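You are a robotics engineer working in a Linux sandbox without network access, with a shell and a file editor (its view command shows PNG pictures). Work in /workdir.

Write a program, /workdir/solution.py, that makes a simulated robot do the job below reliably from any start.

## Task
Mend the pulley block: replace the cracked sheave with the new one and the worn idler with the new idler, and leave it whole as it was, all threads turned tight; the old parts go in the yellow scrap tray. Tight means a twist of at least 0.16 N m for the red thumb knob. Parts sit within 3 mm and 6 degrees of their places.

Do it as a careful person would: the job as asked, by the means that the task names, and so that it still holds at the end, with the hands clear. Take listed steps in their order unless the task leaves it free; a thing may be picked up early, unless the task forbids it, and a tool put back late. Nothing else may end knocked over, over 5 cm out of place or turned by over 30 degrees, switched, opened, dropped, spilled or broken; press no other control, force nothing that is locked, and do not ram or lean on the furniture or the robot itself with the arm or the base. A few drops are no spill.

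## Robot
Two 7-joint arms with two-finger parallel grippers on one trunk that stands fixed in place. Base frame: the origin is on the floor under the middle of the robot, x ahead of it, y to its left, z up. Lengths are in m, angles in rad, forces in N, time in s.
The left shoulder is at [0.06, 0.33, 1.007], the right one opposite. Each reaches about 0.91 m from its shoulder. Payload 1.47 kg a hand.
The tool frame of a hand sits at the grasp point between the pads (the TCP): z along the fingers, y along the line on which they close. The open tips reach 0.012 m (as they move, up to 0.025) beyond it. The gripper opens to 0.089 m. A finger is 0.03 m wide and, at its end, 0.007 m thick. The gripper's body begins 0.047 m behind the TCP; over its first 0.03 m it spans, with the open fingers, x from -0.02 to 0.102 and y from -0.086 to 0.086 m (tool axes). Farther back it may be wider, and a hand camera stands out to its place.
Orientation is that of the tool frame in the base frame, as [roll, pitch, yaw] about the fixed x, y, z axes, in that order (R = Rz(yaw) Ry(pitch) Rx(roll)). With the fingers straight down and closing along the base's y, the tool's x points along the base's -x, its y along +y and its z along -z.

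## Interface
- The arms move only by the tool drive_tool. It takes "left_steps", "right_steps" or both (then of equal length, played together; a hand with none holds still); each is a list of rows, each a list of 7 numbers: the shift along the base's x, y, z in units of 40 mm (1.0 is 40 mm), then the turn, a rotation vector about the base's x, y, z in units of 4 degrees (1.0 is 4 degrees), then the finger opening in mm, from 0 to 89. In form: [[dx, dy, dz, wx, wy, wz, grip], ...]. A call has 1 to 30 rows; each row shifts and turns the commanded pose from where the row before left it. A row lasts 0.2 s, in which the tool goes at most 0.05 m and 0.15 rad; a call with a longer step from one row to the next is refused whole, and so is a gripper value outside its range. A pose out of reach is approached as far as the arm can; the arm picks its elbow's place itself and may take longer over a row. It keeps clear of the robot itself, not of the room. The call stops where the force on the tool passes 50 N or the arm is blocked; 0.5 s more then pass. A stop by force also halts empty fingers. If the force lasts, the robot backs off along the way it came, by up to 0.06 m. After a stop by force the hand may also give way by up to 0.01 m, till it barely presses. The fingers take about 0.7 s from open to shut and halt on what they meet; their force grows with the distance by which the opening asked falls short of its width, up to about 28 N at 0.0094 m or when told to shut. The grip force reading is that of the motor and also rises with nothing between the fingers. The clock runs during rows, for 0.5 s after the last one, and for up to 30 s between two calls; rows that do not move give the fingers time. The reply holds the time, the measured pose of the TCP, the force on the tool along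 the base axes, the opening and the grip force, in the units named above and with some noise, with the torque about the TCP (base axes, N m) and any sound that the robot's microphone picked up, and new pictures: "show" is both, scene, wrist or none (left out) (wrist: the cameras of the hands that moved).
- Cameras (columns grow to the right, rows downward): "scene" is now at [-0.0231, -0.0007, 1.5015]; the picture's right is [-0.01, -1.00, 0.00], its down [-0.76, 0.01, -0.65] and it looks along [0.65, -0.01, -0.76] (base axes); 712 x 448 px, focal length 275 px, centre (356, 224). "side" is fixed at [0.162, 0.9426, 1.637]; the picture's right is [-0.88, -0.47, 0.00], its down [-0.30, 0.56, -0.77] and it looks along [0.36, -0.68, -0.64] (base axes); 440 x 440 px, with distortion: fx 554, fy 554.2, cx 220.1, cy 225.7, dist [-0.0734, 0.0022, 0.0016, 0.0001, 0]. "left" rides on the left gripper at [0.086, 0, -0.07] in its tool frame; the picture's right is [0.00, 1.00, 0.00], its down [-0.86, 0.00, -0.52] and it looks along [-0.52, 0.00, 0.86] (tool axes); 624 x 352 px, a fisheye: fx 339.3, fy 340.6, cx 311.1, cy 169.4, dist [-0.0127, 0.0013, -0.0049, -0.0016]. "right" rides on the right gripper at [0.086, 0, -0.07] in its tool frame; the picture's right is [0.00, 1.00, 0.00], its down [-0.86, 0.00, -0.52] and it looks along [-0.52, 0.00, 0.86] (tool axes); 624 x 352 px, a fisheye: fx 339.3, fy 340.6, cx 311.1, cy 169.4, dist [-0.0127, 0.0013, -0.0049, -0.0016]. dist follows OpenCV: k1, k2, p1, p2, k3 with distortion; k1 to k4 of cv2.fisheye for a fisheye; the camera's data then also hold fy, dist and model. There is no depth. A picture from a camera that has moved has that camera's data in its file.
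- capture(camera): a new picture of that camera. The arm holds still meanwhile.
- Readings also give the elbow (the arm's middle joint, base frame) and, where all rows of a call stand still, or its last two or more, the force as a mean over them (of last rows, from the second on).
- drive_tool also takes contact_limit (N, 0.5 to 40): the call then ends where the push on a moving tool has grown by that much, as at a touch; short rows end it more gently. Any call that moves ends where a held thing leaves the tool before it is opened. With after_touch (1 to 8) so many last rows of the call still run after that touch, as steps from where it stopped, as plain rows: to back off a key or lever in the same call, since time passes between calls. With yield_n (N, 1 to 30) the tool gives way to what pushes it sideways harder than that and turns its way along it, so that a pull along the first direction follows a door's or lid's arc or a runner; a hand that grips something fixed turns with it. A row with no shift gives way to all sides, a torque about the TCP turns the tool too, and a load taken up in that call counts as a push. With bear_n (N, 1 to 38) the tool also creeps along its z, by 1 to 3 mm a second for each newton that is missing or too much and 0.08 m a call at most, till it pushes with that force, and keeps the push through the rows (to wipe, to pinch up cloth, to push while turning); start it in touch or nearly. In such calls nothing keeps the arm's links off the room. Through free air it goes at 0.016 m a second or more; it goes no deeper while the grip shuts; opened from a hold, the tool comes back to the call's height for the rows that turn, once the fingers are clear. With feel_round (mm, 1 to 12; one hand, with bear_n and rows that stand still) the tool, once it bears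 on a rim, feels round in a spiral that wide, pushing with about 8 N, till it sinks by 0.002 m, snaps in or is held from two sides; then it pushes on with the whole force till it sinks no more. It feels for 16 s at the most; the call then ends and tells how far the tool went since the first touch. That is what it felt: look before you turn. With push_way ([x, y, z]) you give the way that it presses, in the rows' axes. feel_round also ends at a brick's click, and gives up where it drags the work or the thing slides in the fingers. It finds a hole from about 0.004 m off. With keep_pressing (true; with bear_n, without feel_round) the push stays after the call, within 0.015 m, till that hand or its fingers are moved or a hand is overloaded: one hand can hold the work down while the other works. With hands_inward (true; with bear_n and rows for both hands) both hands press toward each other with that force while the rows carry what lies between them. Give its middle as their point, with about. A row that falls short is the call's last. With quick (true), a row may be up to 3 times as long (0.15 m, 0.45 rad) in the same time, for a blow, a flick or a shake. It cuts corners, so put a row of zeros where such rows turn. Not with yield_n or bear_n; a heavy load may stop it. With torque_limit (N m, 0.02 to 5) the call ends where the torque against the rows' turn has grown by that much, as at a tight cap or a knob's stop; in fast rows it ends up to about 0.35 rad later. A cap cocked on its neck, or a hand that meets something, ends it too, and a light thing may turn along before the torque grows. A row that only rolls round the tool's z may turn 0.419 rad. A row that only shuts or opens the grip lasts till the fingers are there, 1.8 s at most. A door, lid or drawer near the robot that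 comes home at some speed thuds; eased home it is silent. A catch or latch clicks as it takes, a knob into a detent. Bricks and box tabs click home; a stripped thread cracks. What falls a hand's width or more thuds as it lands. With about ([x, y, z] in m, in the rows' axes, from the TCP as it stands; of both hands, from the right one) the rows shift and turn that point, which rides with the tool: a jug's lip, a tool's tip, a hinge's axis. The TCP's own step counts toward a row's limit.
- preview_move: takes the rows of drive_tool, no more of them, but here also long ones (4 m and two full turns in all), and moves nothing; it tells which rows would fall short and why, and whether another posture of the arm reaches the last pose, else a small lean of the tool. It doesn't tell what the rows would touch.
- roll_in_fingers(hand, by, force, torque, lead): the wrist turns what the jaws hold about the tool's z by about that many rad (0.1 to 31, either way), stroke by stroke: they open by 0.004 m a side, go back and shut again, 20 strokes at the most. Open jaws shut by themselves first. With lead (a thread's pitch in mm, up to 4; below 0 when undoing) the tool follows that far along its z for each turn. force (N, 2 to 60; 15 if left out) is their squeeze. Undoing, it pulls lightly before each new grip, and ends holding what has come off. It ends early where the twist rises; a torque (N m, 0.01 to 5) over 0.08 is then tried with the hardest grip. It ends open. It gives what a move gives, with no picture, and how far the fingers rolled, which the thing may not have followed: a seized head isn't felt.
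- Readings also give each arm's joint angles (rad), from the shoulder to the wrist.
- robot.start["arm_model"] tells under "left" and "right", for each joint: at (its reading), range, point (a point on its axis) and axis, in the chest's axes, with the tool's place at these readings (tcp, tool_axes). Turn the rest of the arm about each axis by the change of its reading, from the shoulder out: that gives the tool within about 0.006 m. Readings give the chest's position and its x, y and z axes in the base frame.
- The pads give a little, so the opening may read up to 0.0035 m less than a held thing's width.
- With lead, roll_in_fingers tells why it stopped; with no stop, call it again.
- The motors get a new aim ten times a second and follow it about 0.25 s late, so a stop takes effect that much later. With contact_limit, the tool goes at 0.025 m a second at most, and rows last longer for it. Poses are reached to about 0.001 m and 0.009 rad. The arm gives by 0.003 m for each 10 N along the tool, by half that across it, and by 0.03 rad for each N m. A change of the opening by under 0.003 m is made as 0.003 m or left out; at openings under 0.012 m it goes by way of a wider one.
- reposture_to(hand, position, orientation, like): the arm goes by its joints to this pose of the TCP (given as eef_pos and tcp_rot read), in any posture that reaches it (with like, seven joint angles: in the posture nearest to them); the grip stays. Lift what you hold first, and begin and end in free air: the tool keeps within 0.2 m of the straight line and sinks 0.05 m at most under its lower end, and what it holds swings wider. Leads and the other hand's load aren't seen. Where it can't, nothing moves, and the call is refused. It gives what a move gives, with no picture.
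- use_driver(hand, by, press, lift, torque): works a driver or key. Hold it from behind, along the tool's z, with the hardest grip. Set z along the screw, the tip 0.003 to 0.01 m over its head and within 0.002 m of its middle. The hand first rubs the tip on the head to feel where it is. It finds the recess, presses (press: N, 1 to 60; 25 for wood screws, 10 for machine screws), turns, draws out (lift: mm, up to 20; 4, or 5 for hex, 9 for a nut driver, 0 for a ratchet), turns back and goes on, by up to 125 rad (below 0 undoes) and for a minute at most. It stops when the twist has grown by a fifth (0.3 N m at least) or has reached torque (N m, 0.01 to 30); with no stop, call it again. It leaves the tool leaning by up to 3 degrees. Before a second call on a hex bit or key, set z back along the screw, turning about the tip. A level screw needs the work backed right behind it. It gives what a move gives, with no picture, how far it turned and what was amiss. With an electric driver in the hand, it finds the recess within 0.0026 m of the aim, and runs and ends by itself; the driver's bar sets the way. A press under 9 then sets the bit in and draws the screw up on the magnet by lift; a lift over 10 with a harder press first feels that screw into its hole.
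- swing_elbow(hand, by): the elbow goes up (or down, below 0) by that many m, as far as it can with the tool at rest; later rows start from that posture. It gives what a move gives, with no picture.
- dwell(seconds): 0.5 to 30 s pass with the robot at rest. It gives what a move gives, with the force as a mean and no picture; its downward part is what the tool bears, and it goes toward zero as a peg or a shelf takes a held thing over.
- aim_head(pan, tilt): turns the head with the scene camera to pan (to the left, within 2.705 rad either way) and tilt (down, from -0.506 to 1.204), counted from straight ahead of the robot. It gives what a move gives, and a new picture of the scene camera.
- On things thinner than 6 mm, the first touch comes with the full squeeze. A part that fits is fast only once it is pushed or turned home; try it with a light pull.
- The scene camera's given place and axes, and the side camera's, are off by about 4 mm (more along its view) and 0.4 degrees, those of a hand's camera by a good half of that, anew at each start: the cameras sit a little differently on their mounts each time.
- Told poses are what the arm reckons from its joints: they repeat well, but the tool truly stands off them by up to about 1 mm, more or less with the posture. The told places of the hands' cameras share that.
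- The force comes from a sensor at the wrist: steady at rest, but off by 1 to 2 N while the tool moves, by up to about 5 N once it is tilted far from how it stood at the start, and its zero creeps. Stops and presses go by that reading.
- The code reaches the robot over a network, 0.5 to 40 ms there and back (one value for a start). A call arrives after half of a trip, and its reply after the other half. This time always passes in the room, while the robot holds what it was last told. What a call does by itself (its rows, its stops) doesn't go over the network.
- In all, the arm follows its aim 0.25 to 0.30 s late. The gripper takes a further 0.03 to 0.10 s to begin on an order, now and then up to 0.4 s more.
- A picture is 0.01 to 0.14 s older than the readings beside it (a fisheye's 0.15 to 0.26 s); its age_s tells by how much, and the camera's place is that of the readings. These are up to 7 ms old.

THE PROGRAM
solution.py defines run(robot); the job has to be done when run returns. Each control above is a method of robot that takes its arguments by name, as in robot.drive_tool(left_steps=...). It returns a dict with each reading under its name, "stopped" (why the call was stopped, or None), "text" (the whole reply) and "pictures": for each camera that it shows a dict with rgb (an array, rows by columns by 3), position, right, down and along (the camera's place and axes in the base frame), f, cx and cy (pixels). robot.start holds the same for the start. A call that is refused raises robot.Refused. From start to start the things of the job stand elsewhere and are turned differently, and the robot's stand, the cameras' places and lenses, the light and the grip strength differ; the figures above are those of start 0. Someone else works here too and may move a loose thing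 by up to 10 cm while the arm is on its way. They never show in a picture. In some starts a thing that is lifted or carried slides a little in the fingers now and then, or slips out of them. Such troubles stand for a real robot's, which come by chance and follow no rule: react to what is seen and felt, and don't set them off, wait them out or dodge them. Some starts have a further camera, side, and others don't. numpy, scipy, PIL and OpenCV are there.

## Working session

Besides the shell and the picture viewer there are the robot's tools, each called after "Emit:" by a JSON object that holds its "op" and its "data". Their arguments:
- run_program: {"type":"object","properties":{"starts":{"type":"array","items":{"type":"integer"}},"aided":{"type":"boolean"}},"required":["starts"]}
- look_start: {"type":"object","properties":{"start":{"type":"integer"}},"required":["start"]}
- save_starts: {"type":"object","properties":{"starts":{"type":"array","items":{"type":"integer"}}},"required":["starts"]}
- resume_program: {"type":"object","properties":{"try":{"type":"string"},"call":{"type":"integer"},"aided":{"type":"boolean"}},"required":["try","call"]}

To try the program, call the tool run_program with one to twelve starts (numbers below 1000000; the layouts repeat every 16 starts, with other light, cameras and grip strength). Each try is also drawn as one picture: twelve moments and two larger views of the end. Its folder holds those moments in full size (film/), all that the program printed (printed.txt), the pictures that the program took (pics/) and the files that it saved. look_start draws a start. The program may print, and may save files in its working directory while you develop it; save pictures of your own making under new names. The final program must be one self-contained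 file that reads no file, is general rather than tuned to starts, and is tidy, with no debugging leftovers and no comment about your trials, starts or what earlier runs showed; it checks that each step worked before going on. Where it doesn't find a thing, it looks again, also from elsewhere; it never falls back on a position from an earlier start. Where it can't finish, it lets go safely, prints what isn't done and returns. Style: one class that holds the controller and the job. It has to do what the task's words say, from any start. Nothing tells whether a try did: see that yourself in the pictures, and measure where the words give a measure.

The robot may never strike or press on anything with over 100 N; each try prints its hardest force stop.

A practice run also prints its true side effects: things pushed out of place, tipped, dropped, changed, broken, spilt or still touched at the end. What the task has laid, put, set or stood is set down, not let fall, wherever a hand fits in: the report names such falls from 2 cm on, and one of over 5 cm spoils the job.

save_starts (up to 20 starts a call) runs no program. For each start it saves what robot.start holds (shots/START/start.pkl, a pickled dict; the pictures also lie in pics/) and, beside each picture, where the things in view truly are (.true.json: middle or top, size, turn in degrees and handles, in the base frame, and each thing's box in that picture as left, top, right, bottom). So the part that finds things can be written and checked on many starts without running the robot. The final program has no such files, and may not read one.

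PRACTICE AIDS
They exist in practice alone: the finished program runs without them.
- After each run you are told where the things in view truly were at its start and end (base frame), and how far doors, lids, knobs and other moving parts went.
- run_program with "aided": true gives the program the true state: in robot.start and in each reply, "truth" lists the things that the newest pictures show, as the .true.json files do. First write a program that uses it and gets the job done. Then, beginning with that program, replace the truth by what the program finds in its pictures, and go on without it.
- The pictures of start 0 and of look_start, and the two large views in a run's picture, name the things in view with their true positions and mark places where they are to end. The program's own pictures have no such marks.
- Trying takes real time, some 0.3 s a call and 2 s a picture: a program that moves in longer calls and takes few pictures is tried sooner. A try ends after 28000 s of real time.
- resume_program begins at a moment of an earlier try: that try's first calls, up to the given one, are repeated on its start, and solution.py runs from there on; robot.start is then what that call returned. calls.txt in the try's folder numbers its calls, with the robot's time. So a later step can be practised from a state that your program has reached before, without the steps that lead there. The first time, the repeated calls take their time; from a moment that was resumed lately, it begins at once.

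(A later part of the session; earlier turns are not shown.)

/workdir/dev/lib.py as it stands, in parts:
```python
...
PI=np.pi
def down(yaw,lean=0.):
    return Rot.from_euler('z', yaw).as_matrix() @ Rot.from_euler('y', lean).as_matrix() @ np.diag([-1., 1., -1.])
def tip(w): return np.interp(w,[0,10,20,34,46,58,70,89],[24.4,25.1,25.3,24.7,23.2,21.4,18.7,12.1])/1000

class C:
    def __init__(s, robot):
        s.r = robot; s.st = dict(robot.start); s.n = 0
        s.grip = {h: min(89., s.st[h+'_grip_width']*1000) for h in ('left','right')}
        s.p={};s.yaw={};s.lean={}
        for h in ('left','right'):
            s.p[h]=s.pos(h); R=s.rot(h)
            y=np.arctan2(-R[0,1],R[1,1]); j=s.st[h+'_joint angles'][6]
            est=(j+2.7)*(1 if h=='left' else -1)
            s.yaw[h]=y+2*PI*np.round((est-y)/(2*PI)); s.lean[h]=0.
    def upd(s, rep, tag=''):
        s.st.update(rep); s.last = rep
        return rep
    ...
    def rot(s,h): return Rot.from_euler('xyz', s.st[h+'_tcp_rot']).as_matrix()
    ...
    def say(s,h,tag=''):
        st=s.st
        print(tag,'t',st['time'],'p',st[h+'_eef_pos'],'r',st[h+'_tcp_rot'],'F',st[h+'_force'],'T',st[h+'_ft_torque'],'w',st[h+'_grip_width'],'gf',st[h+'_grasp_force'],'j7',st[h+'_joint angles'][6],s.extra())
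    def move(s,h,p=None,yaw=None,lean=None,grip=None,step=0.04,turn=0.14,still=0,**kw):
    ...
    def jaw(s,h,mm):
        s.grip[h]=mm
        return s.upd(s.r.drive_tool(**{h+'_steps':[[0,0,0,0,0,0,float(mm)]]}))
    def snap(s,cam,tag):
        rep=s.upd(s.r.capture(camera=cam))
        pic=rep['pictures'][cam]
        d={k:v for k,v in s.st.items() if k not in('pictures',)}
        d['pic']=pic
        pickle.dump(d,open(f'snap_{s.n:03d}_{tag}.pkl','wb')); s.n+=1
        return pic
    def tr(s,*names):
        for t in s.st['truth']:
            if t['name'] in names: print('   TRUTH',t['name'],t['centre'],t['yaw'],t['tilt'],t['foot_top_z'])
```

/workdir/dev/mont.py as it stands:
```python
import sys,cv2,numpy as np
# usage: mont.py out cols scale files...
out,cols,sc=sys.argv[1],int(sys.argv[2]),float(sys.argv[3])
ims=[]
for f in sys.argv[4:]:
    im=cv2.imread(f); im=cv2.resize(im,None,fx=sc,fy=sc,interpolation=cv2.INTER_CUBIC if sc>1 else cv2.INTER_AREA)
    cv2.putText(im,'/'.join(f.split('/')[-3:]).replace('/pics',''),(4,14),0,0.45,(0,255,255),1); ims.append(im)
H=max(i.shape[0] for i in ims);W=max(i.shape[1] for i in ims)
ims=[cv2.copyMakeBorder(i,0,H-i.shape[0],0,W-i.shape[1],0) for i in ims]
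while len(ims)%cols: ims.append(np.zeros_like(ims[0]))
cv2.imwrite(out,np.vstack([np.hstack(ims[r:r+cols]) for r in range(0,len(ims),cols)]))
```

```bash
cd /workdir; ls runs; cut -c1-230 runs/005*/printed.txt | head -42
```

```text
002_start1
003_start1
004_start1
005_start1
spacer t 202.8 p [0.5196, 0.1173, 0.8405] r [3.14, -0.002, -1.569] F [0.4, 0.4, 0.3] T [-0.05, 0.01, -0.01] w 0.02 gf 28.1 j7 -1.223 
lift t 205.0 p [0.5195, 0.1175, 0.8839] r [3.14, -0.002, -1.569] F [0.1, 0.4, -0.1] T [-0.05, 0.02, -0.01] w 0.02 gf 27.3 j7 -1.199 
down t 209.0 p [0.4347, 0.1199, 0.7977] r [3.14, -0.002, -1.569] F [-0.2, 0.6, 0.8] T [-0.07, 0.0, 0.0] w 0.02 gf 28.2 j7 -1.115 stopped in row 6 (left hand): the force on the tool changed by as much as was asked; the commanded po
   TRUTH brass spacer [0.435, 0.119, 0.777] -90.0 0 [0.772, 0.783]
   TRUTH brass spacer [0.52, 0.023, 0.82] -90.0 0 [0.815, 0.826]
spacer t 215.1 p [0.5197, 0.0233, 0.8411] r [3.138, -0.002, -1.569] F [0.1, 0.4, 0.5] T [-0.05, -0.02, 0.0] w 0.02 gf 28.0 j7 -1.044 
lift t 217.4 p [0.5197, 0.0233, 0.8851] r [3.14, -0.002, -1.569] F [-0.1, 0.4, -0.1] T [-0.07, -0.02, -0.01] w 0.02 gf 27.8 j7 -1.031 
down t 221.2 p [0.4347, 0.06, 0.7983] r [3.138, -0.002, -1.569] F [-0.1, 0.2, 0.5] T [-0.02, -0.01, -0.01] w 0.02 gf 28.2 j7 -1.009 stopped in row 6 (left hand): the force on the tool changed by as much as was asked; the commanded
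   TRUTH brass spacer [0.435, 0.119, 0.777] -90.0 0 [0.772, 0.783]
   TRUTH brass spacer [0.435, 0.06, 0.777] -90.0 0 [0.772, 0.783]
tool z [ 0.20589091 -0.21199322 -0.95533649]
at t 231.5 p [0.514, 0.1236, 0.82] r [3.138, -0.302, -0.799] F [0.6, 0.2, 0.0] T [-0.03, 0.1, -0.03] w 0.07 gf 0.0 j7 -0.796 
wheel t 232.4 p [0.5139, 0.1236, 0.8198] r [3.138, -0.302, -0.799] F [0.1, 0.0, 0.4] T [-0.02, 0.09, -0.02] w 0.056 gf 28.0 j7 -0.796 
lift t 235.3 p [0.5138, 0.1239, 0.8801] r [3.138, -0.302, -0.799] F [0.4, 0.1, -0.6] T [-0.01, 0.08, -0.02] w 0.056 gf 27.7 j7 -0.634 
   TRUTH cracked sheave [0.52, 0.117, 0.866] -90.0 0 [0.857, 0.876]
   TRUTH worn idler [0.52, 0.023, 0.806] -90.0 0 [0.797, 0.815]
overtray t 237.8 p [0.534, -0.2132, 0.8798] r [3.138, -0.302, -0.799] F [1.0, 0.3, 0.3] T [-0.03, 0.18, -0.03] w 0.056 gf 27.7 j7 -0.052 
down t 240.5 p [0.5338, -0.2134, 0.8012] r [3.138, -0.302, -0.799] F [0.3, -0.1, 0.5] T [0.03, 0.08, -0.01] w 0.056 gf 27.4 j7 -0.065 stopped in row 6 (left hand): the force on the tool changed by as much as was asked; the command
   TRUTH cracked sheave [0.54, -0.22, 0.785] -91.0 0 [0.776, 0.794]
   TRUTH worn idler [0.52, 0.023, 0.806] -90.0 0 [0.797, 0.815]
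tool z [ 0.20589091 -0.21199322 -0.95533649]
at t 251.8 p [0.5144, 0.0293, 0.8294] r [3.14, -0.302, -0.801] F [1.6, -1.6, 1.0] T [0.02, 0.06, -0.08] w 0.0576 gf 0.0 j7 -0.52 stopped in row 4 (left hand): the force on the tool changed by as much as was asked; the commanded po
wheel t 252.8 p [0.5134, 0.0302, 0.8303] r [3.138, -0.303, -0.801] F [0.2, -0.8, 2.5] T [-0.04, 0.09, -0.03] w 0.0444 gf 28.1 j7 -0.522 
lift t 255.4 p [0.5134, 0.0304, 0.8812] r [3.14, -0.302, -0.803] F [0.4, 0.0, -0.2] T [0.01, 0.08, -0.02] w 0.0444 gf 27.8 j7 -0.428 
   TRUTH cracked sheave [0.54, -0.22, 0.785] -91.0 0 [0.776, 0.794]
   TRUTH worn idler [0.52, 0.023, 0.857] -90.0 0 [0.848, 0.866]
overtray t 257.8 p [0.474, -0.1518, 0.8817] r [-3.142, -0.299, -0.801] F [0.4, 0.0, -0.2] T [0.0, 0.08, -0.02] w 0.0444 gf 28.0 j7 -0.031 
down t 260.8 p [0.4735, -0.1529, 0.8094] r [-3.142, -0.299, -0.801] F [0.3, -0.1, 0.5] T [0.02, 0.07, -0.01] w 0.0444 gf 27.8 j7 -0.054 stopped in row 4 (left hand): the force on the tool changed by as much as was asked; the comma
   TRUTH cracked sheave [0.54, -0.22, 0.785] -91.0 0 [0.776, 0.794]
   TRUTH worn idler [0.48, -0.16, 0.785] -90.0 0 [0.776, 0.794]
new t 269.4 p [0.5483, 0.2488, 0.795] r [3.14, -0.002, -1.571] F [-0.1, 0.5, 0.6] T [-0.08, -0.03, -0.01] w 0.0576 gf 27.9 j7 -1.557 
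   TRUTH new sheave [0.549, 0.248, 0.877] -125.0 0 [0.868, 0.886]
off0.0 t 274.0 p [0.5198, 0.1174, 0.8593] r [3.138, -0.002, -1.571] F [-0.1, 0.4, 0.0] T [-0.07, -0.02, 0.0] w 0.0576 gf 27.6 j7 -1.206 
off0.001 t 277.7 p [0.5194, 0.1183, 0.859] r [3.138, -0.002, -1.571] F [-0.2, 0.5, -0.2] T [-0.08, -0.05, -0.01] w 0.0576 gf 27.8 j7 -1.206 
off0.0015 t 281.3 p [0.5195, 0.1185, 0.8584] r [3.138, 0.0, -1.571] F [-0.4, 0.4, -0.1] T [-0.06, -0.07, 0.0] w 0.0576 gf 28.0 j7 -1.204 
off0.002 t 284.9 p [0.5196, 0.1194, 0.859] r [3.138, -0.002, -1.571] F [-0.3, 0.4, -0.3] T [-0.06, -0.06, 0.0] w 0.0576 gf 27.8 j7 -1.204 
off0.003 t 288.6 p [0.5197, 0.1193, 0.8596] r [3.14, -0.003, -1.571] F [0.9, -2.5, 0.8] T [-0.15, -0.04, 0.0] w 0.0576 gf 27.5 j7 -1.22 
feel t 297.8 p [0.52, 0.117, 0.8201] r [-3.14, 0.019, -1.571] F [-0.5, 0.6, 0.8] T [-0.1, -0.03, 0.0] w 0.0576 gf 28.0 j7 -1.206 the left tool went since the first touch: [0.0001, -0.0023, -0.0273] | stopped in row 3 (left hand): 
1
right_joint angles: [1.079, -0.995, -0.7, 2.327, -0.574, 1.662, -2.555]
right_elbow: [-0.0159, -0.543, 1.2]
left joints allow a turn about the tool's z of: [1.92, -4.887]
```

```bash
cd /workdir
tail -3 runs/005_start1/calls.txt; P=runs/005_start1/pics; L=($(ls $P/*left.png)); echo ${L[@]} | sed "s#$P/##g"; python3 dev/mont.py pics/m.png 3 0.9 ${L[@]: -13:12}
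cat > dev/e5.py <<'EOF'
S=np.radians(288)
def run(robot):
    robot.start.update(robot.dwell(seconds=0.5)); c=C(robot)
    bx,by=0.52,0.07
    h='left'
    c.yaw[h]=PI/2
    c.jaw(h,70); c.z(h,0.89)
    R=c.rot(h); c.upd(robot.drive_tool(left_steps=[[0,0,0,*map(float,np.degrees(Rot.from_matrix(down(PI/2)@R.T).as_rotvec())/4),70]]))
    pins=[np.array([bx,by+0.047]),np.array([bx,by-0.047])]
    c.move(h,[0.437,0.234,0.89],grip=60); c.z(h,0.7735+tip(46)); c.jaw(h,30); c.say(h,'new')
    c.z(h,0.89); c.move(h,[*pins[1],0.89]); c.snap(h,'idlerheld')
    c.z(h,0.874); c.z(h,0.815,step=0.004,contact_limit=6); c.say(h,'idler on'); c.jaw(h,58); c.z(h,0.89); c.snap(h,'wheels');c.tr('new sheave','new idler')
    for k,(pin,park) in enumerate(zip(pins,[(0.435,0.1195),(0.435,0.06)])):
        c.move(h,[*park,0.89],grip=32); c.z(h,0.7735+0.0253); c.jaw(h,8); c.z(h,0.89)
        z0=0.846+0.0015+0.0253
        for off in ((0.001,0.002,0.003,0.) if k==0 else (0.,)):
            c.move(h,[pin[0],pin[1]+off,z0+0.003])
            c.z(h,z0-0.033,step=0.003,contact_limit=5); c.say(h,f'spacer off{off}')
            if off: c.z(h,z0+0.003,step=0.02)
        c.jaw(h,32); c.z(h,0.89); c.snap(h,'spacer'); c.tr('brass spacer')
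    c.move(h,[0.63,0.07,0.89],grip=50); c.z(h,0.7735+tip(34)); c.jaw(h,20); c.z(h,0.885)
    z0=0.846+0.0015+tip(34)
    for off in (0.001,0.002,0.):
        c.move(h,[bx,by+off,z0+0.003]); 
        if off==0.001: c.snap(h,'barover')
        c.z(h,z0-0.022,step=0.003,contact_limit=5); c.say(h,f'bar off{off}')
        if off: c.z(h,z0+0.003,step=0.02)
    c.jaw(h,50); c.z(h,0.89); c.snap(h,'bar'); c.tr('cover bar')
    c.move(h,[0.631,0.239,0.89]); c.z(h,0.80); c.jaw(h,20); c.say(h,'knob'); c.z(h,0.89)
    y0=0.3
    c.move(h,[*pins[0],0.89]); c.move(h,yaw=y0+S,turn=0.419); c.snap(h,'knobover')
    z0=0.846+0.028
    for off in (0.001,0.002,0.):
        c.move(h,[pins[0][0],pins[0][1]+off,z0+0.003]); 
        c.z(h,z0-0.012,step=0.002,contact_limit=5); c.say(h,f'knob off{off}')
        if off: c.z(h,z0+0.003,step=0.02)
    for i in range(11):
        z=c.p[h][2]
        c.z(h,z-0.002,still=2); c.say(h,' press')
        c.move(h,yaw=y0,turn=0.419 if i<6 else 0.2,torque_limit=0.15); c.say(h,'roll')
        if c.last['stopped']: break
        if i==0:
            c.z(h,z+0.002,still=2); c.say(h,' pull')
        c.z(h,z-0.001,grip=44,still=1)
        c.move(h,yaw=y0+S,turn=0.419); c.jaw(h,20)
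    c.upd(robot.dwell(seconds=0.5)); c.say(h,'dwell')
    for j in range(3):
        c.move(h,yaw=c.yaw[h]-0.05,still=2); c.say(h,' tighten')
        if c.st[h+'_ft_torque'][2]>0.27: break
    c.jaw(h,50); c.say(h,'open'); c.z(h,0.90); c.snap(h,'knobon'); c.tr('red thumb knob')
    # is the bracket fixed?
    c.move(h,[bx-0.08,by-0.08,0.89],yaw=PI/2,grip=0); c.z(h,0.80)
    c.move(h,[bx-0.045,by-0.08,0.80],step=0.002,contact_limit=15); c.say(h,'push')
    c.move(h,[bx-0.08,by-0.08,0.80]); c.z(h,0.9)
EOF
cat dev/lib.py dev/e5.py > solution.py
```

```text
205 288.6 s drive_tool
206 297.8 s drive_tool
207 297.8 s capture
163_left.png 170_left.png 177_left.png 183_left.png 189_left.png 194_left.png 200_left.png 206_left.png 210_left.png 217_left.png 220_left.png 225_left.png 243_left.png
```

View /workdir/pics/m.png

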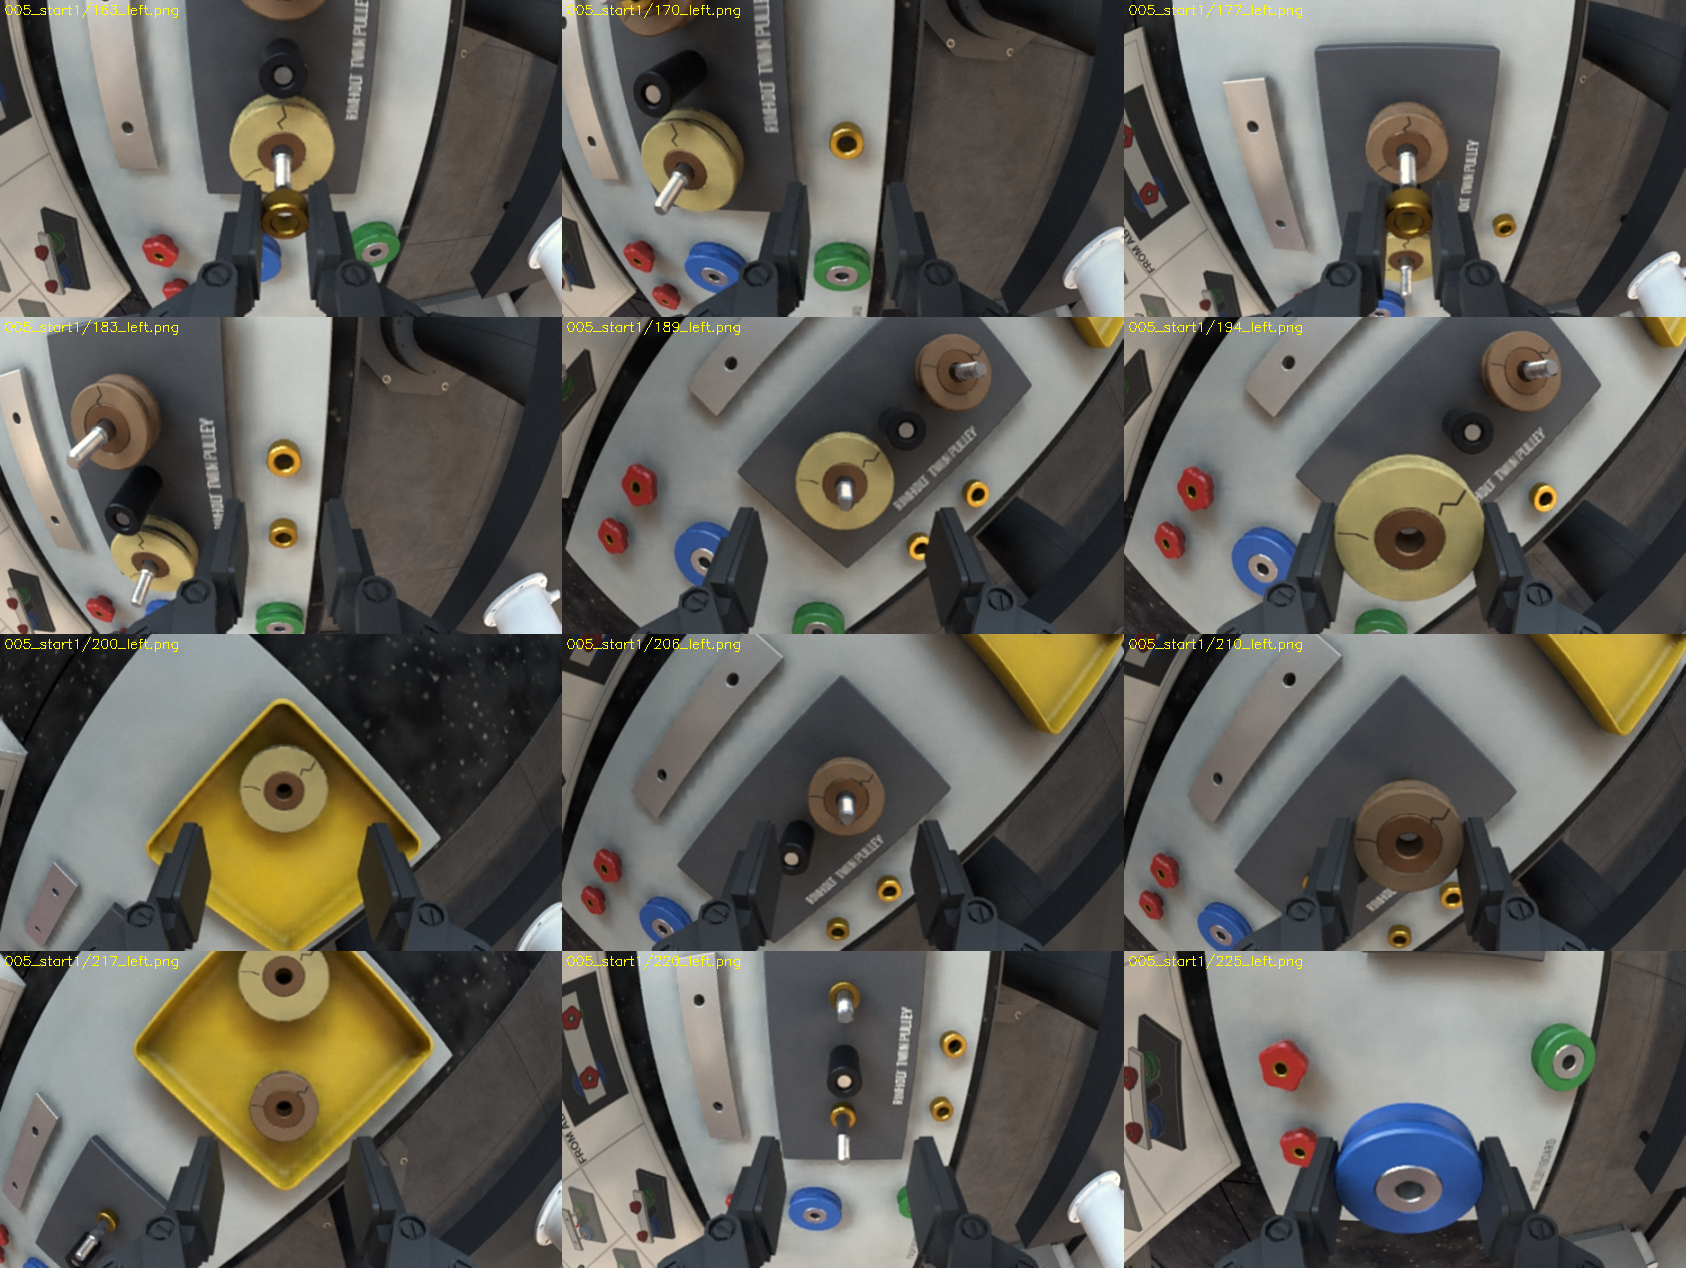

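Emit:
{"op": "resume_program", "data": {"try": "005_start1", "call": 206, "aided": true}}

```text
start 1: the program ran to its end; ended at 527 s after 141 calls; force stops 0; side effects: none; picture: runs/006_start1/film.png
truly, at the start (base frame, m): new sheave middle [0.549, 0.248, 0.781], turned -125.0 degrees; new idler middle [0.437, 0.234, 0.781], turned 47.0 degrees; cable keeper middle [0.52, 0.07, 0.806], turned -90.0 degrees; cover bar middle [0.52, 0.07, 0.83], turned -90.0 degrees; red thumb knob middle [0.52, 0.117, 0.845], turned -90.0 degrees; red thumb knob middle [0.52, 0.023, 0.845], turned -90.0 degrees; cracked sheave middle [0.52, 0.117, 0.806], turned -90.0 degrees; worn idler middle [0.52, 0.023, 0.806], turned -90.0 degrees; scrap top [0.51, -0.19, 0.776], turned -90.0 degrees; yellow scrap tray middle [0.51, -0.19, 0.784], turned -90.0 degrees; pulley bracket middle [0.52, 0.07, 0.809], turned -90.0 degrees; pulley board middle [0.55, 0.07, 0.766], turned -90.0 degrees
truly, at the end (base frame, m): brass spacer middle [0.516, 0.119, 0.82], turned -83.0 degrees; new sheave middle [0.517, 0.118, 0.806], turned -124.0 degrees; brass spacer middle [0.519, 0.024, 0.82], turned -89.0 degrees; new idler middle [0.519, 0.024, 0.806], turned 48.0 degrees; cable keeper middle [0.517, 0.071, 0.806], turned -96.0 degrees; cover bar middle [0.517, 0.071, 0.83], turned -88.0 degrees; red thumb knob middle [0.619, 0.149, 0.782], turned -169.0 degrees; red thumb knob middle [0.63, 0.309, 0.782], turned -161.0 degrees; cracked sheave middle [0.54, -0.22, 0.785], turned -91.0 degrees; worn idler middle [0.481, -0.16, 0.785], turned -92.0 degrees; scrap top [0.51, -0.19, 0.776], turned -90.0 degrees; pulley bracket middle [0.518, 0.071, 0.809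], turned -88.0 degrees; pulley board middle [0.55, 0.07, 0.766], turned -90.0 degrees; yellow scrap tray middle [0.51, -0.19, 0.784], turned -90.0 degrees; pulley block leaflet middle [0.821, 0.149, 0.893], turned -87.0 degrees
.845] F [-0.6, 0.8, 0.4] T [-0.12, -0.08, -0.01] w 0.0196 gf 0.2 j7 -2.361 
 press t 448.1 p [0.5197, 0.1171, 0.8615] r [3.142, -0.002, 2.185] F [-0.4, 0.4, 0.6] T [-0.07, -0.06, -0.01] w 0.0196 gf 0.1 j7 2.522 
roll t 453.9 p [0.5196, 0.1167, 0.8613] r [3.141, 0.002, -2.847] F [-0.7, 0.6, 0.3] T [-0.09, -0.11, 0.0] w 0.0196 gf 0.0 j7 -2.365 
 press t 459.9 p [0.5199, 0.1173, 0.8604] r [3.141, 0.0, 2.179] F [-0.4, 0.6, 0.4] T [-0.09, -0.08, -0.01] w 0.0196 gf 0.1 j7 2.515 
roll t 465.6 p [0.5193, 0.1172, 0.8601] r [3.138, 0.003, -2.845] F [-0.4, 0.4, 0.4] T [-0.07, -0.07, -0.01] w 0.0196 gf 0.0 j7 -2.36 
 press t 471.8 p [0.5196, 0.1172, 0.8592] r [3.14, 0.003, 2.176] F [-0.5, 0.6, 1.1] T [-0.09, -0.09, 0.0] w 0.0196 gf 0.1 j7 2.515 
roll t 477.6 p [0.5193, 0.1168, 0.8594] r [-3.142, 0.002, -2.845] F [-0.4, 0.6, 0.7] T [-0.1, -0.06, 0.0] w 0.0196 gf 0.1 j7 -2.358 
 press t 483.6 p [0.5199, 0.1169, 0.8593] r [3.142, 0.003, 2.184] F [-1.1, 1.1, 2.2] T [-0.11, -0.11, -0.01] w 0.0196 gf 0.0 j7 2.519 
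roll t 489.4 p [0.5194, 0.1169, 0.8593] r [3.141, -0.002, -2.854] F [0.7, 0.8, 2.9] T [-0.1, -0.1, 0.0] w 0.0196 gf 0.1 j7 -2.368 
 press t 495.7 p [0.5201, 0.1171, 0.8592] r [3.141, 0.002, 2.181] F [-0.9, 1.1, 3.2] T [-0.12, -0.05, -0.02] w 0.0204 gf 0.3 j7 2.517 
roll t 503.8 p [0.5202, 0.1165, 0.8592] r [-3.14, 0.002, -2.855] F [1.1, 0.6, 4.9] T [-0.13, -0.09, 0.01] w 0.0204 gf 0.4 j7 -2.367 
dwell t 509.7 p [0.5193, 0.1168, 0.8591] r [-3.138, 0.002, 2.178] F [-0.3, 0.2, 2.1] T [-0.12, -0.08, 0.0] w 0.0196 gf 0.7 j7 2.51 
 tighten t 510.9 p [0.5197, 0.1168, 0.8592] r [-3.141, 0.002, 2.131] F [0.2, 0.4, 3.0] T [-0.13, -0.14, 0.03] w 0.0192 gf 0.0 j7 2.468 
 tighten t 512.0 p [0.5197, 0.1168, 0.8589] r [3.142, 0.004, 2.077] F [0.3, 0.2, 3.1] T [-0.09, -0.09, 0.02] w 0.0192 gf 0.2 j7 2.414 
 tighten t 513.2 p [0.5195, 0.1171, 0.8593] r [3.14, 0.003, 2.027] F [-0.1, 0.1, 3.1] T [-0.13, -0.1, 0.02] w 0.0192 gf 0.0 j7 2.368 
open t 514.3 p [0.5192, 0.1172, 0.8579] r [3.14, 0.001, 2.027] F [-0.6, 0.6, 0.3] T [-0.09, -0.1, -0.01] w 0.0504 gf 0.2 j7 2.368 
   TRUTH red thumb knob [0.619, 0.149, 0.782] -169.0 0 [0.772, 0.793]
   TRUTH red thumb knob [0.63, 0.309, 0.782] -161.0 0 [0.772, 0.793]
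push t 525.2 p [0.4514, -0.0103, 0.7997] r [3.138, 0.005, -1.581] F [-1.7, 0.8, 0.6] T [-0.09, -0.12, 0.0] w 0.0 gf 17.1 j7 -0.838 stopped in row 12 (left hand): the force on the tool changed by as much as was asked; the commanded pose now lies on the row's line, as far along as t
```

```bash
cd /workdir; cut -c1-190 runs/006*/printed.txt | head -32
```

```text
new t 304.3 p [0.4367, 0.2344, 0.797] r [3.14, 0.0, -1.569] F [-0.3, 0.5, 0.3] T [-0.07, -0.03, 0.0] w 0.0448 gf 28.1 j7 -1.347 
idler on t 311.7 p [0.5201, 0.0228, 0.8218] r [3.14, 0.0, -1.569] F [-0.2, 0.8, 0.7] T [-0.08, 0.0, 0.0] w 0.0448 gf 27.9 j7 -1.045 stopped in row 15 (left hand): the force on the tool chang
   TRUTH new sheave [0.52, 0.117, 0.806] -125.0 0 [0.797, 0.815]
   TRUTH new idler [0.52, 0.023, 0.806] 47.0 0 [0.797, 0.815]
spacer off0.001 t 323.2 p [0.52, 0.1171, 0.8415] r [3.14, -0.002, -1.569] F [0.2, -0.3, 1.4] T [-0.09, -0.03, 0.0] w 0.02 gf 27.8 j7 -1.203 stopped in row 12 (left hand): the force on the to
spacer off0.002 t 328.1 p [0.5201, 0.1174, 0.8416] r [3.14, -0.002, -1.571] F [0.7, -2.3, 1.1] T [-0.1, -0.02, -0.01] w 0.02 gf 28.1 j7 -1.201 stopped in row 12 (left hand): the force on the
spacer off0.003 t 332.6 p [0.5198, 0.119, 0.851] r [3.138, -0.002, -1.569] F [-0.5, -0.9, 1.0] T [-0.09, -0.06, 0.0] w 0.02 gf 28.0 j7 -1.196 stopped in row 10 (left hand): the force on the 
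spacer off0.0 t 337.6 p [0.5199, 0.1172, 0.8416] r [3.14, 0.0, -1.569] F [0.2, 0.8, 1.0] T [-0.04, -0.06, 0.0] w 0.02 gf 28.2 j7 -1.192 stopped in row 12 (left hand): the force on the tool c
   TRUTH brass spacer [0.52, 0.117, 0.82] -88.0 0 [0.815, 0.826]
   TRUTH brass spacer [0.435, 0.06, 0.777] -90.0 0 [0.772, 0.783]
spacer off0.0 t 348.3 p [0.5201, 0.0225, 0.8415] r [3.14, 0.0, -1.569] F [-0.7, 0.8, 3.2] T [-0.04, -0.02, 0.0] w 0.02 gf 27.8 j7 -1.026 
   TRUTH brass spacer [0.52, 0.117, 0.82] -88.0 0 [0.815, 0.826]
   TRUTH brass spacer [0.52, 0.023, 0.82] -90.0 0 [0.815, 0.826]
bar off0.001 t 360.4 p [0.5196, 0.0702, 0.8531] r [3.14, -0.002, -1.569] F [-0.3, -0.8, 0.8] T [-0.1, -0.06, -0.01] w 0.034 gf 27.8 j7 -1.091 stopped in row 9 (left hand): the force on the t
bar off0.002 t 363.5 p [0.5198, 0.0718, 0.8731] r [3.14, -0.002, -1.569] F [-0.2, 0.4, 0.5] T [-0.02, -0.06, -0.01] w 0.034 gf 27.9 j7 -1.087 stopped in row 4 (left hand): the force on the t
bar off0.0 t 367.6 p [0.5203, 0.0694, 0.853] r [3.14, -0.002, -1.569] F [-0.2, 0.4, 0.2] T [-0.06, -0.06, 0.0] w 0.034 gf 27.6 j7 -1.086 stopped in row 9 (left hand): the force on the tool c
   TRUTH cover bar [0.52, 0.07, 0.83] -90.0 0 [0.826, 0.834]
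knob t 373.4 p [0.631, 0.239, 0.7997] r [3.14, -0.002, -1.569] F [-0.2, 0.2, 0.7] T [-0.06, -0.05, 0.0] w 0.0328 gf 28.1 j7 -1.497 
knob off0.001 t 381.8 p [0.5197, 0.1174, 0.865] r [3.142, -0.003, 2.18] F [-0.3, 0.0, 0.7] T [-0.05, -0.07, -0.02] w 0.0324 gf 27.8 j7 2.503 stopped in row 8 (left hand): the force on the to
knob off0.002 t 386.8 p [0.5202, 0.1189, 0.8692] r [-3.14, -0.003, 2.18] F [-0.7, 0.6, 0.7] T [-0.08, -0.05, 0.0] w 0.0324 gf 28.2 j7 2.503 stopped in row 7 (left hand): the force on the too
knob off0.0 t 390.2 p [0.5202, 0.1168, 0.8692] r [3.142, -0.003, 2.18] F [-0.4, 0.6, 0.8] T [-0.07, -0.05, 0.0] w 0.0324 gf 27.6 j7 2.508 stopped in row 7 (left hand): the force on the tool 
 press t 391.4 p [0.5204, 0.1168, 0.8692] r [3.142, -0.003, 2.18] F [-1.7, 1.2, 4.4] T [-0.05, 0.0, 0.0] w 0.0324 gf 27.7 j7 2.506 
roll t 394.4 p [0.5204, 0.117, 0.8693] r [-3.14, 0.0, -2.848] F [0.6, 0.2, 3.1] T [-0.1, -0.1, 0.0] w 0.0324 gf 27.9 j7 -2.389 
 pull t 395.6 p [0.5195, 0.1172, 0.8714] r [-3.14, 0.0, -2.845] F [-0.6, 0.4, 0.2] T [-0.07, -0.09, 0.0] w 0.0324 gf 27.4 j7 -2.388 
 press t 402.3 p [0.5191, 0.1166, 0.8662] r [3.14, 0.002, 2.184] F [-0.4, 0.4, 0.2] T [-0.07, -0.07, 0.0] w 0.0196 gf 0.0 j7 2.515 
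roll t 405.2 p [0.5194, 0.1169, 0.8666] r [-3.14, 0.0, -2.843] F [-0.6, 0.8, 0.2] T [-0.14, -0.1, 0.0] w 0.0196 gf 0.1 j7 -2.377 
 press t 411.2 p [0.5195, 0.117, 0.8653] r [-3.138, 0.0, 2.186] F [-0.6, 0.5, 0.4] T [-0.08, -0.09, 0.0] w 0.0196 gf 0.1 j7 2.517 
roll t 414.3 p [0.5194, 0.1172, 0.8651] r [-3.142, -0.003, -2.848] F [-0.5, 0.5, 0.4] T [-0.08, -0.08, 0.0] w 0.0196 gf 0.0 j7 -2.377 
 press t 420.3 p [0.5196, 0.1169, 0.8636] r [3.138, -0.002, 2.185] F [-0.5, 0.6, 0.3] T [-0.09, -0.08, -0.01] w 0.0196 gf 0.0 j7 2.525 
roll t 423.3 p [0.5198, 0.1178, 0.864] r [-3.141, -0.003, -2.85] F [-0.6, 0.5, 0.3] T [-0.07, -0.1, 0.0] w 0.0196 gf 0.0 j7 -2.382 
 press t 429.5 p [0.5198, 0.1173, 0.863] r [3.14, 0.0, 2.185] F [-0.7, 0.5, 0.3] T [-0.07, -0.11, 0.0] w 0.0196 gf 0.0 j7 2.522 
roll t 432.8 p [0.5196, 0.117, 0.8628] r [3.14, 0.004, -2.845] F [-0.7, 0.7, 0.4] T [-0.12, -0.1, -0.01] w 0.0196 gf 0.1 j7 -2.365 
```

```bash
cd /workdir
P=runs/006_start1/pics; L=($(ls $P/*left.png)); echo ${L[@]} | sed "s#$P/##g"; ls runs/006_start1/film; grep -n "" runs/006_start1/calls.txt | sed -n '62,82p' | tr '\n' ';'; python3 dev/mont.py pics/m.png 2 1.2 ${L[@]: -4:4}
```

```text
254_left.png 260_left.png 279_left.png 289_left.png 295_left.png 306_left.png 313_left.png 390_left.png
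00_196s.png
01_219s.png
02_231s.png
03_260s.png
04_297s.png
05_313s.png
06_348s.png
07_368s.png
08_409s.png
09_458s.png
10_482s.png
11_527s.png
62:62 95.8 s drive_tool;63:63 97.1 s drive_tool;64:64 97.1 s capture;65:65 98.3 s drive_tool;66:66 99.5 s drive_tool;67:67 102.4 s drive_tool;68:68 103.5 s drive_tool;69:69 104.5 s drive_tool;70:70 107.5 s drive_tool;71:71 108.4 s drive_tool;72:72 111.4 s drive_tool;73:73 112.6 s drive_tool;74:74 113.5 s drive_tool;75:75 116.5 s drive_tool;76:76 117.4 s drive_tool;77:77 120.5 s drive_tool;78:78 121.6 s drive_tool;79:79 122.6 s drive_tool;80:80 125.5 s drive_tool;81:81 126.5 s drive_tool;82:82 129.4 s drive_tool;
```

View /workdir/pics/m.png

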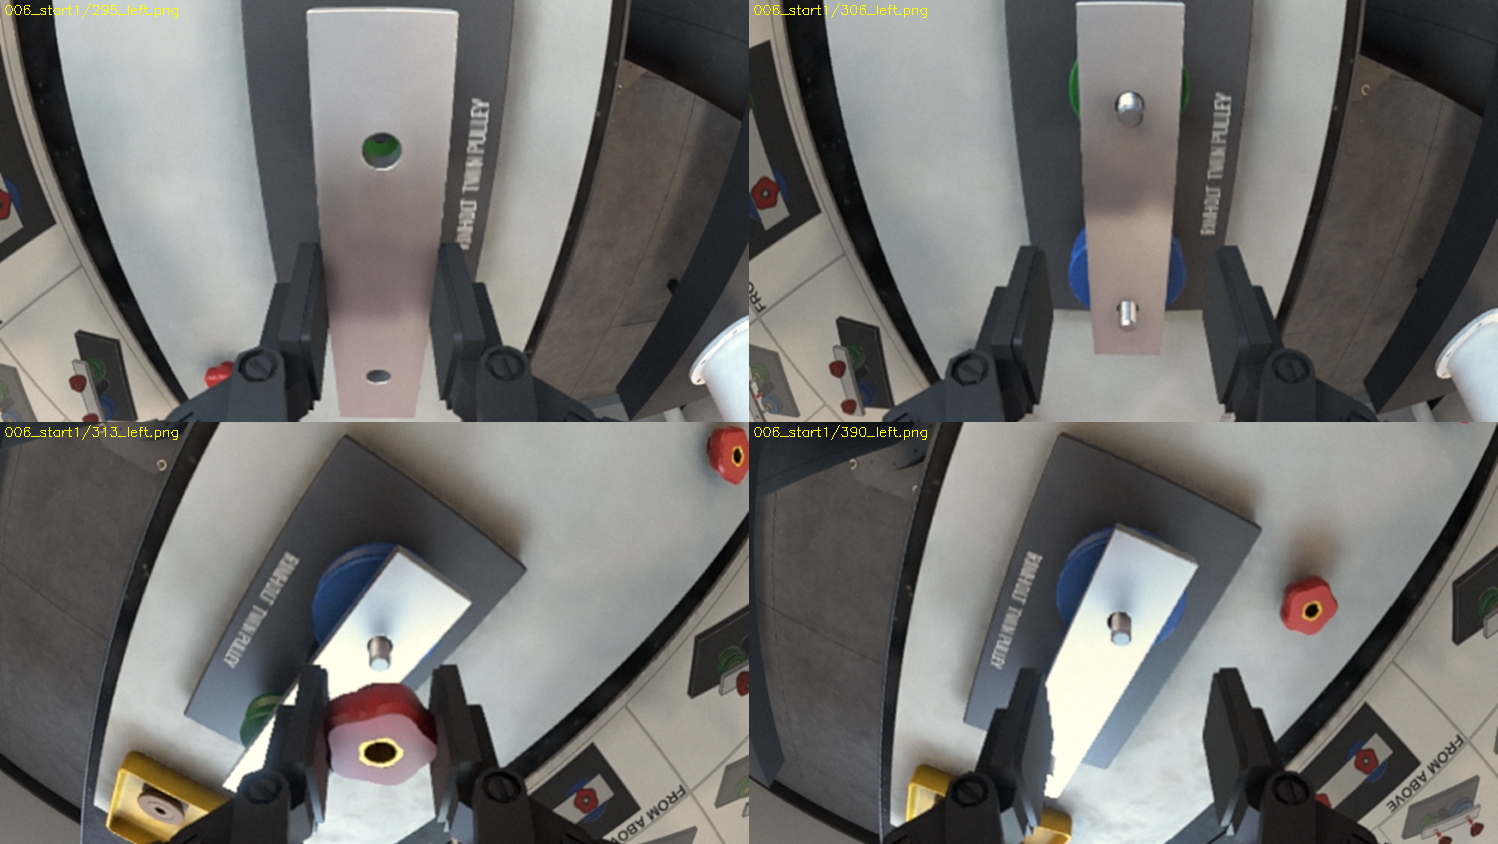

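```bash
cd /workdir && awk '$2>372 && $2<384' runs/006_start1/calls.txt; cat > dev/e6.py <<'EOF'
S=np.radians(288)
def run(robot):
    robot.start.update(robot.dwell(seconds=0.5)); c=C(robot)
    bx,by=0.52,0.07
    h='left'
    y0=0.3
    c.yaw[h]=y0+S; c.p[h]=np.array([bx,by+0.047,0.89]); c.grip[h]=20
    def T(tag):
        c.say(h,tag); c.snap(h,'k')
        for t in c.st['truth']:
            if t['name']=='red thumb knob' and t['centre'][1]<0.2: print('      ',t['centre'],t['yaw'],t['tilt'],t['foot_top_z'])
    T('start')
    c.z(h,0.877); T('above')
    c.z(h,0.86,step=0.001,contact_limit=3); T('touch')
    z=c.p[h][2]
    c.z(h,z-0.002,still=2); T('press')
    for i in range(4):
        c.move(h,yaw=c.yaw[h]-S/4,turn=0.419,still=2); T('roll')
    c.z(h,z+0.002,still=2); T('pull')
EOF
cat dev/lib.py dev/e6.py > solution.py
```

```text
266 372.3 s drive_tool
267 373.4 s drive_tool
268 374.6 s drive_tool
269 376.3 s drive_tool
270 378.8 s drive_tool
271 378.9 s capture
272 379.6 s drive_tool
273 381.8 s drive_tool
274 383.3 s drive_tool
```

Emit:
{"op": "resume_program", "data": {"try": "006_start1", "call": 270, "aided": true}}

```text
start 1: the program crashed; ended at 380 s after 1 calls; force stops 0; side effects: pb knob0 is still touched; picture: runs/007_start1/film.png
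truly, at the start (base frame, m): new sheave middle [0.549, 0.248, 0.781], turned -125.0 degrees; new idler middle [0.437, 0.234, 0.781], turned 47.0 degrees; cable keeper middle [0.52, 0.07, 0.806], turned -90.0 degrees; cover bar middle [0.52, 0.07, 0.83], turned -90.0 degrees; red thumb knob middle [0.52, 0.117, 0.845], turned -90.0 degrees; red thumb knob middle [0.52, 0.023, 0.845], turned -90.0 degrees; cracked sheave middle [0.52, 0.117, 0.806], turned -90.0 degrees; worn idler middle [0.52, 0.023, 0.806], turned -90.0 degrees; scrap top [0.51, -0.19, 0.776], turned -90.0 degrees; yellow scrap tray middle [0.51, -0.19, 0.784], turned -90.0 degrees; pulley bracket middle [0.52, 0.07, 0.809], turned -90.0 degrees; pulley board middle [0.55, 0.07, 0.766], turned -90.0 degrees
truly, at the end (base frame, m): brass spacer middle [0.52, 0.117, 0.791], turned -90.0 degrees; brass spacer middle [0.52, 0.117, 0.82], turned -88.0 degrees; new sheave middle [0.52, 0.117, 0.806], turned -125.0 degrees; brass spacer middle [0.521, 0.023, 0.791], turned -105.0 degrees; brass spacer middle [0.52, 0.023, 0.82], turned -90.0 degrees; new idler middle [0.52, 0.023, 0.806], turned 47.0 degrees; cable keeper middle [0.52, 0.07, 0.806], turned -98.0 degrees; cover bar middle [0.52, 0.07, 0.83], turned -90.0 degrees; red thumb knob middle [0.52, 0.117, 0.873], turned 54.0 degrees; red thumb knob middle [0.63, 0.309, 0.782], turned -161.0 degrees; cracked sheave middle [0.54, -0.22, 0.785], turned -91.0 degrees; worn idler middle [0.481, -0.16, 0.785], turned -92.0 degrees; scrap top [0.51, -0.19, 0.776], turned -90.0 degrees; pulley bracket middle [0.52, 0.07, 0.809], turned -90.0 degrees; pulley board middle [0.55, 0.07, 0.766], turned -90.0 degrees; pulley block leaflet middle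 [0.821, 0.149, 0.893], turned -87.0 degrees
Traceback (most recent call last):
  File "solution.py", line 75, in run
    T('start')
    ~^^^^^^^^^
  File "solution.py", line 72, in T
    c.say(h,tag); c.snap(h,'k')
    ~~~~~^^^^^^^
  File "solution.py", line 27, in say
    print(tag,'t',st['time'],'p',st[h+'_eef_pos'],'r',st[h+'_tcp_rot'],'F',st[h+'_force'],'T',st[h+'_ft_torque'],'w',st[h+'_grip_width'],'gf',st[h+'_grasp_force'],'j7',st[h+'_joint angles'][6],s.extra())
                                                                                                                                                                                                 ~~~~~~~^^
  File "solution.py", line 24, in extra
    return ' | '.join(l for l in s.last['text'].split('\n') if not l.startswith(('left_','right_','time','chest','head','left joints','right joints')))[:150]
                                 ^^^^^^
AttributeError: 'C' object has no attribute 'last'
```

```bash
cd /workdir && sed -i 's/s.r = robot; s.st = dict(robot.start); s.n = 0/s.r = robot; s.st = dict(robot.start); s.n = 0; s.last=robot.start/' dev/lib.py && cat dev/lib.py dev/e6.py > solution.py
```

```text
(no output)
```

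Emit:
{"op": "resume_program", "data": {"try": "006_start1", "call": 270, "aided": true}}

```text
start 1: the program ran to its end; ended at 392 s after 18 calls; force stops 0; side effects: pb knob0 is still touched; picture: runs/008_start1/film.png
truly, at the start (base frame, m): new sheave middle [0.549, 0.248, 0.781], turned -125.0 degrees; new idler middle [0.437, 0.234, 0.781], turned 47.0 degrees; cable keeper middle [0.52, 0.07, 0.806], turned -90.0 degrees; cover bar middle [0.52, 0.07, 0.83], turned -90.0 degrees; red thumb knob middle [0.52, 0.117, 0.845], turned -90.0 degrees; red thumb knob middle [0.52, 0.023, 0.845], turned -90.0 degrees; cracked sheave middle [0.52, 0.117, 0.806], turned -90.0 degrees; worn idler middle [0.52, 0.023, 0.806], turned -90.0 degrees; scrap top [0.51, -0.19, 0.776], turned -90.0 degrees; yellow scrap tray middle [0.51, -0.19, 0.784], turned -90.0 degrees; pulley bracket middle [0.52, 0.07, 0.809], turned -90.0 degrees; pulley board middle [0.55, 0.07, 0.766], turned -90.0 degrees
truly, at the end (base frame, m): new sheave middle [0.52, 0.117, 0.806], turned -125.0 degrees; new idler middle [0.52, 0.023, 0.806], turned 47.0 degrees; cable keeper middle [0.52, 0.07, 0.806], turned -98.0 degrees; cover bar middle [0.52, 0.07, 0.83], turned -90.0 degrees; red thumb knob middle [0.52, 0.117, 0.852], turned 125.0 degrees; red thumb knob middle [0.63, 0.309, 0.782], turned -161.0 degrees; cracked sheave middle [0.54, -0.22, 0.785], turned -91.0 degrees; worn idler middle [0.481, -0.16, 0.785], turned -92.0 degrees; scrap top [0.51, -0.19, 0.776], turned -90.0 degrees; pulley bracket middle [0.52, 0.07, 0.809], turned -90.0 degrees; pulley board middle [0.55, 0.07, 0.766], turned -90.0 degrees; pulley block leaflet middle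 [0.821, 0.149, 0.893], turned -87.0 degrees; yellow scrap tray middle [0.51, -0.19, 0.784], turned -90.0 degrees
start t 379.8 p [0.5198, 0.1174, 0.8899] r [-3.142, -0.003, 2.183] F [-0.3, 0.4, 0.1] T [-0.07, -0.05, 0.0] w 0.0328 gf 27.5 j7 2.524 
       [0.52, 0.117, 0.873] 54.0 0 [0.862, 0.883]
above t 380.7 p [0.5193, 0.1174, 0.8767] r [-3.14, -0.003, 2.183] F [-0.3, 0.3, 0.2] T [-0.05, -0.05, 0.0] w 0.0328 gf 28.0 j7 2.515 
       [0.52, 0.117, 0.86] 54.0 0 [0.849, 0.87]
touch t 383.1 p [0.5196, 0.1172, 0.8696] r [-3.142, -0.003, 2.183] F [-0.7, 0.6, 0.4] T [-0.09, -0.09, 0.0] w 0.0328 gf 27.6 j7 2.51 stopped in row 9 (left hand): the force on the tool changed by as much as was asked; the commanded pose now lies on the row's line, as far along as th
       [0.52, 0.117, 0.853] 54.0 0 [0.842, 0.863]
press t 384.3 p [0.5196, 0.1172, 0.8696] r [-3.142, -0.003, 2.183] F [-2.4, 1.4, 4.5] T [-0.06, -0.04, 0.0] w 0.0328 gf 28.2 j7 2.51 
       [0.52, 0.117, 0.853] 54.0 0 [0.842, 0.863]
roll t 385.9 p [0.5198, 0.1172, 0.8694] r [-3.142, -0.004, 0.927] F [-1.7, 1.3, 4.1] T [-0.04, -0.02, 0.04] w 0.0328 gf 27.8 j7 1.297 
       [0.52, 0.117, 0.852] -18.0 0 [0.842, 0.863]
roll t 387.4 p [0.5199, 0.117, 0.8691] r [-3.142, -0.004, -0.33] F [-0.4, 0.6, 2.9] T [-0.07, -0.03, -0.04] w 0.0328 gf 27.7 j7 0.075 
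       [0.52, 0.117, 0.852] -90.0 0 [0.842, 0.863]
roll t 389.0 p [0.5197, 0.1169, 0.869] r [-3.141, -0.004, -1.588] F [-0.5, 0.9, 3.4] T [-0.08, -0.06, 0.04] w 0.0328 gf 27.9 j7 -1.154 
       [0.52, 0.117, 0.852] -163.0 0 [0.841, 0.862]
roll t 390.6 p [0.5195, 0.117, 0.8687] r [3.141, -0.003, -2.847] F [-0.7, 0.5, 3.3] T [-0.06, -0.04, 0.03] w 0.0328 gf 28.3 j7 -2.391 
       [0.52, 0.117, 0.852] 125.0 0 [0.841, 0.862]
pull t 391.8 p [0.5195, 0.1171, 0.8687] r [3.141, -0.003, -2.847] F [2.9, -1.2, -4.1] T [-0.09, -0.13, -0.02] w 0.0328 gf 28.3 j7 -2.391 
       [0.52, 0.117, 0.852] 125.0 0 [0.841, 0.862]
```

```bash
cd /workdir && cat > dev/e7.py <<'EOF'
S=np.radians(288)
def run(robot):
    c=C(robot)
    bx,by=0.52,0.07
    h='left'
    y0=0.3
    c.yaw[h]=y0+S; c.p[h]=np.array([bx,by+0.047,0.89]); c.grip[h]=20
    def T(tag):
        c.say(h,tag); c.snap(h,'k')
        for t in c.st['truth']:
            if t['name']=='red thumb knob' and t['centre'][1]<0.2: print('      ',t['centre'],t['yaw'],t['tilt'],t['foot_top_z'])
    for off in (0.001,0.002,0.,-0.001,-0.002):
        c.move(h,[bx,by+0.047+off,0.877])
        c.z(h,0.862,step=0.002,contact_limit=5); T(f'touch{off}')
        c.z(h,0.877,step=0.02,still=2); T('up')
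EOF
cat dev/lib.py dev/e7.py > solution.py
```

```text
(no output)
```

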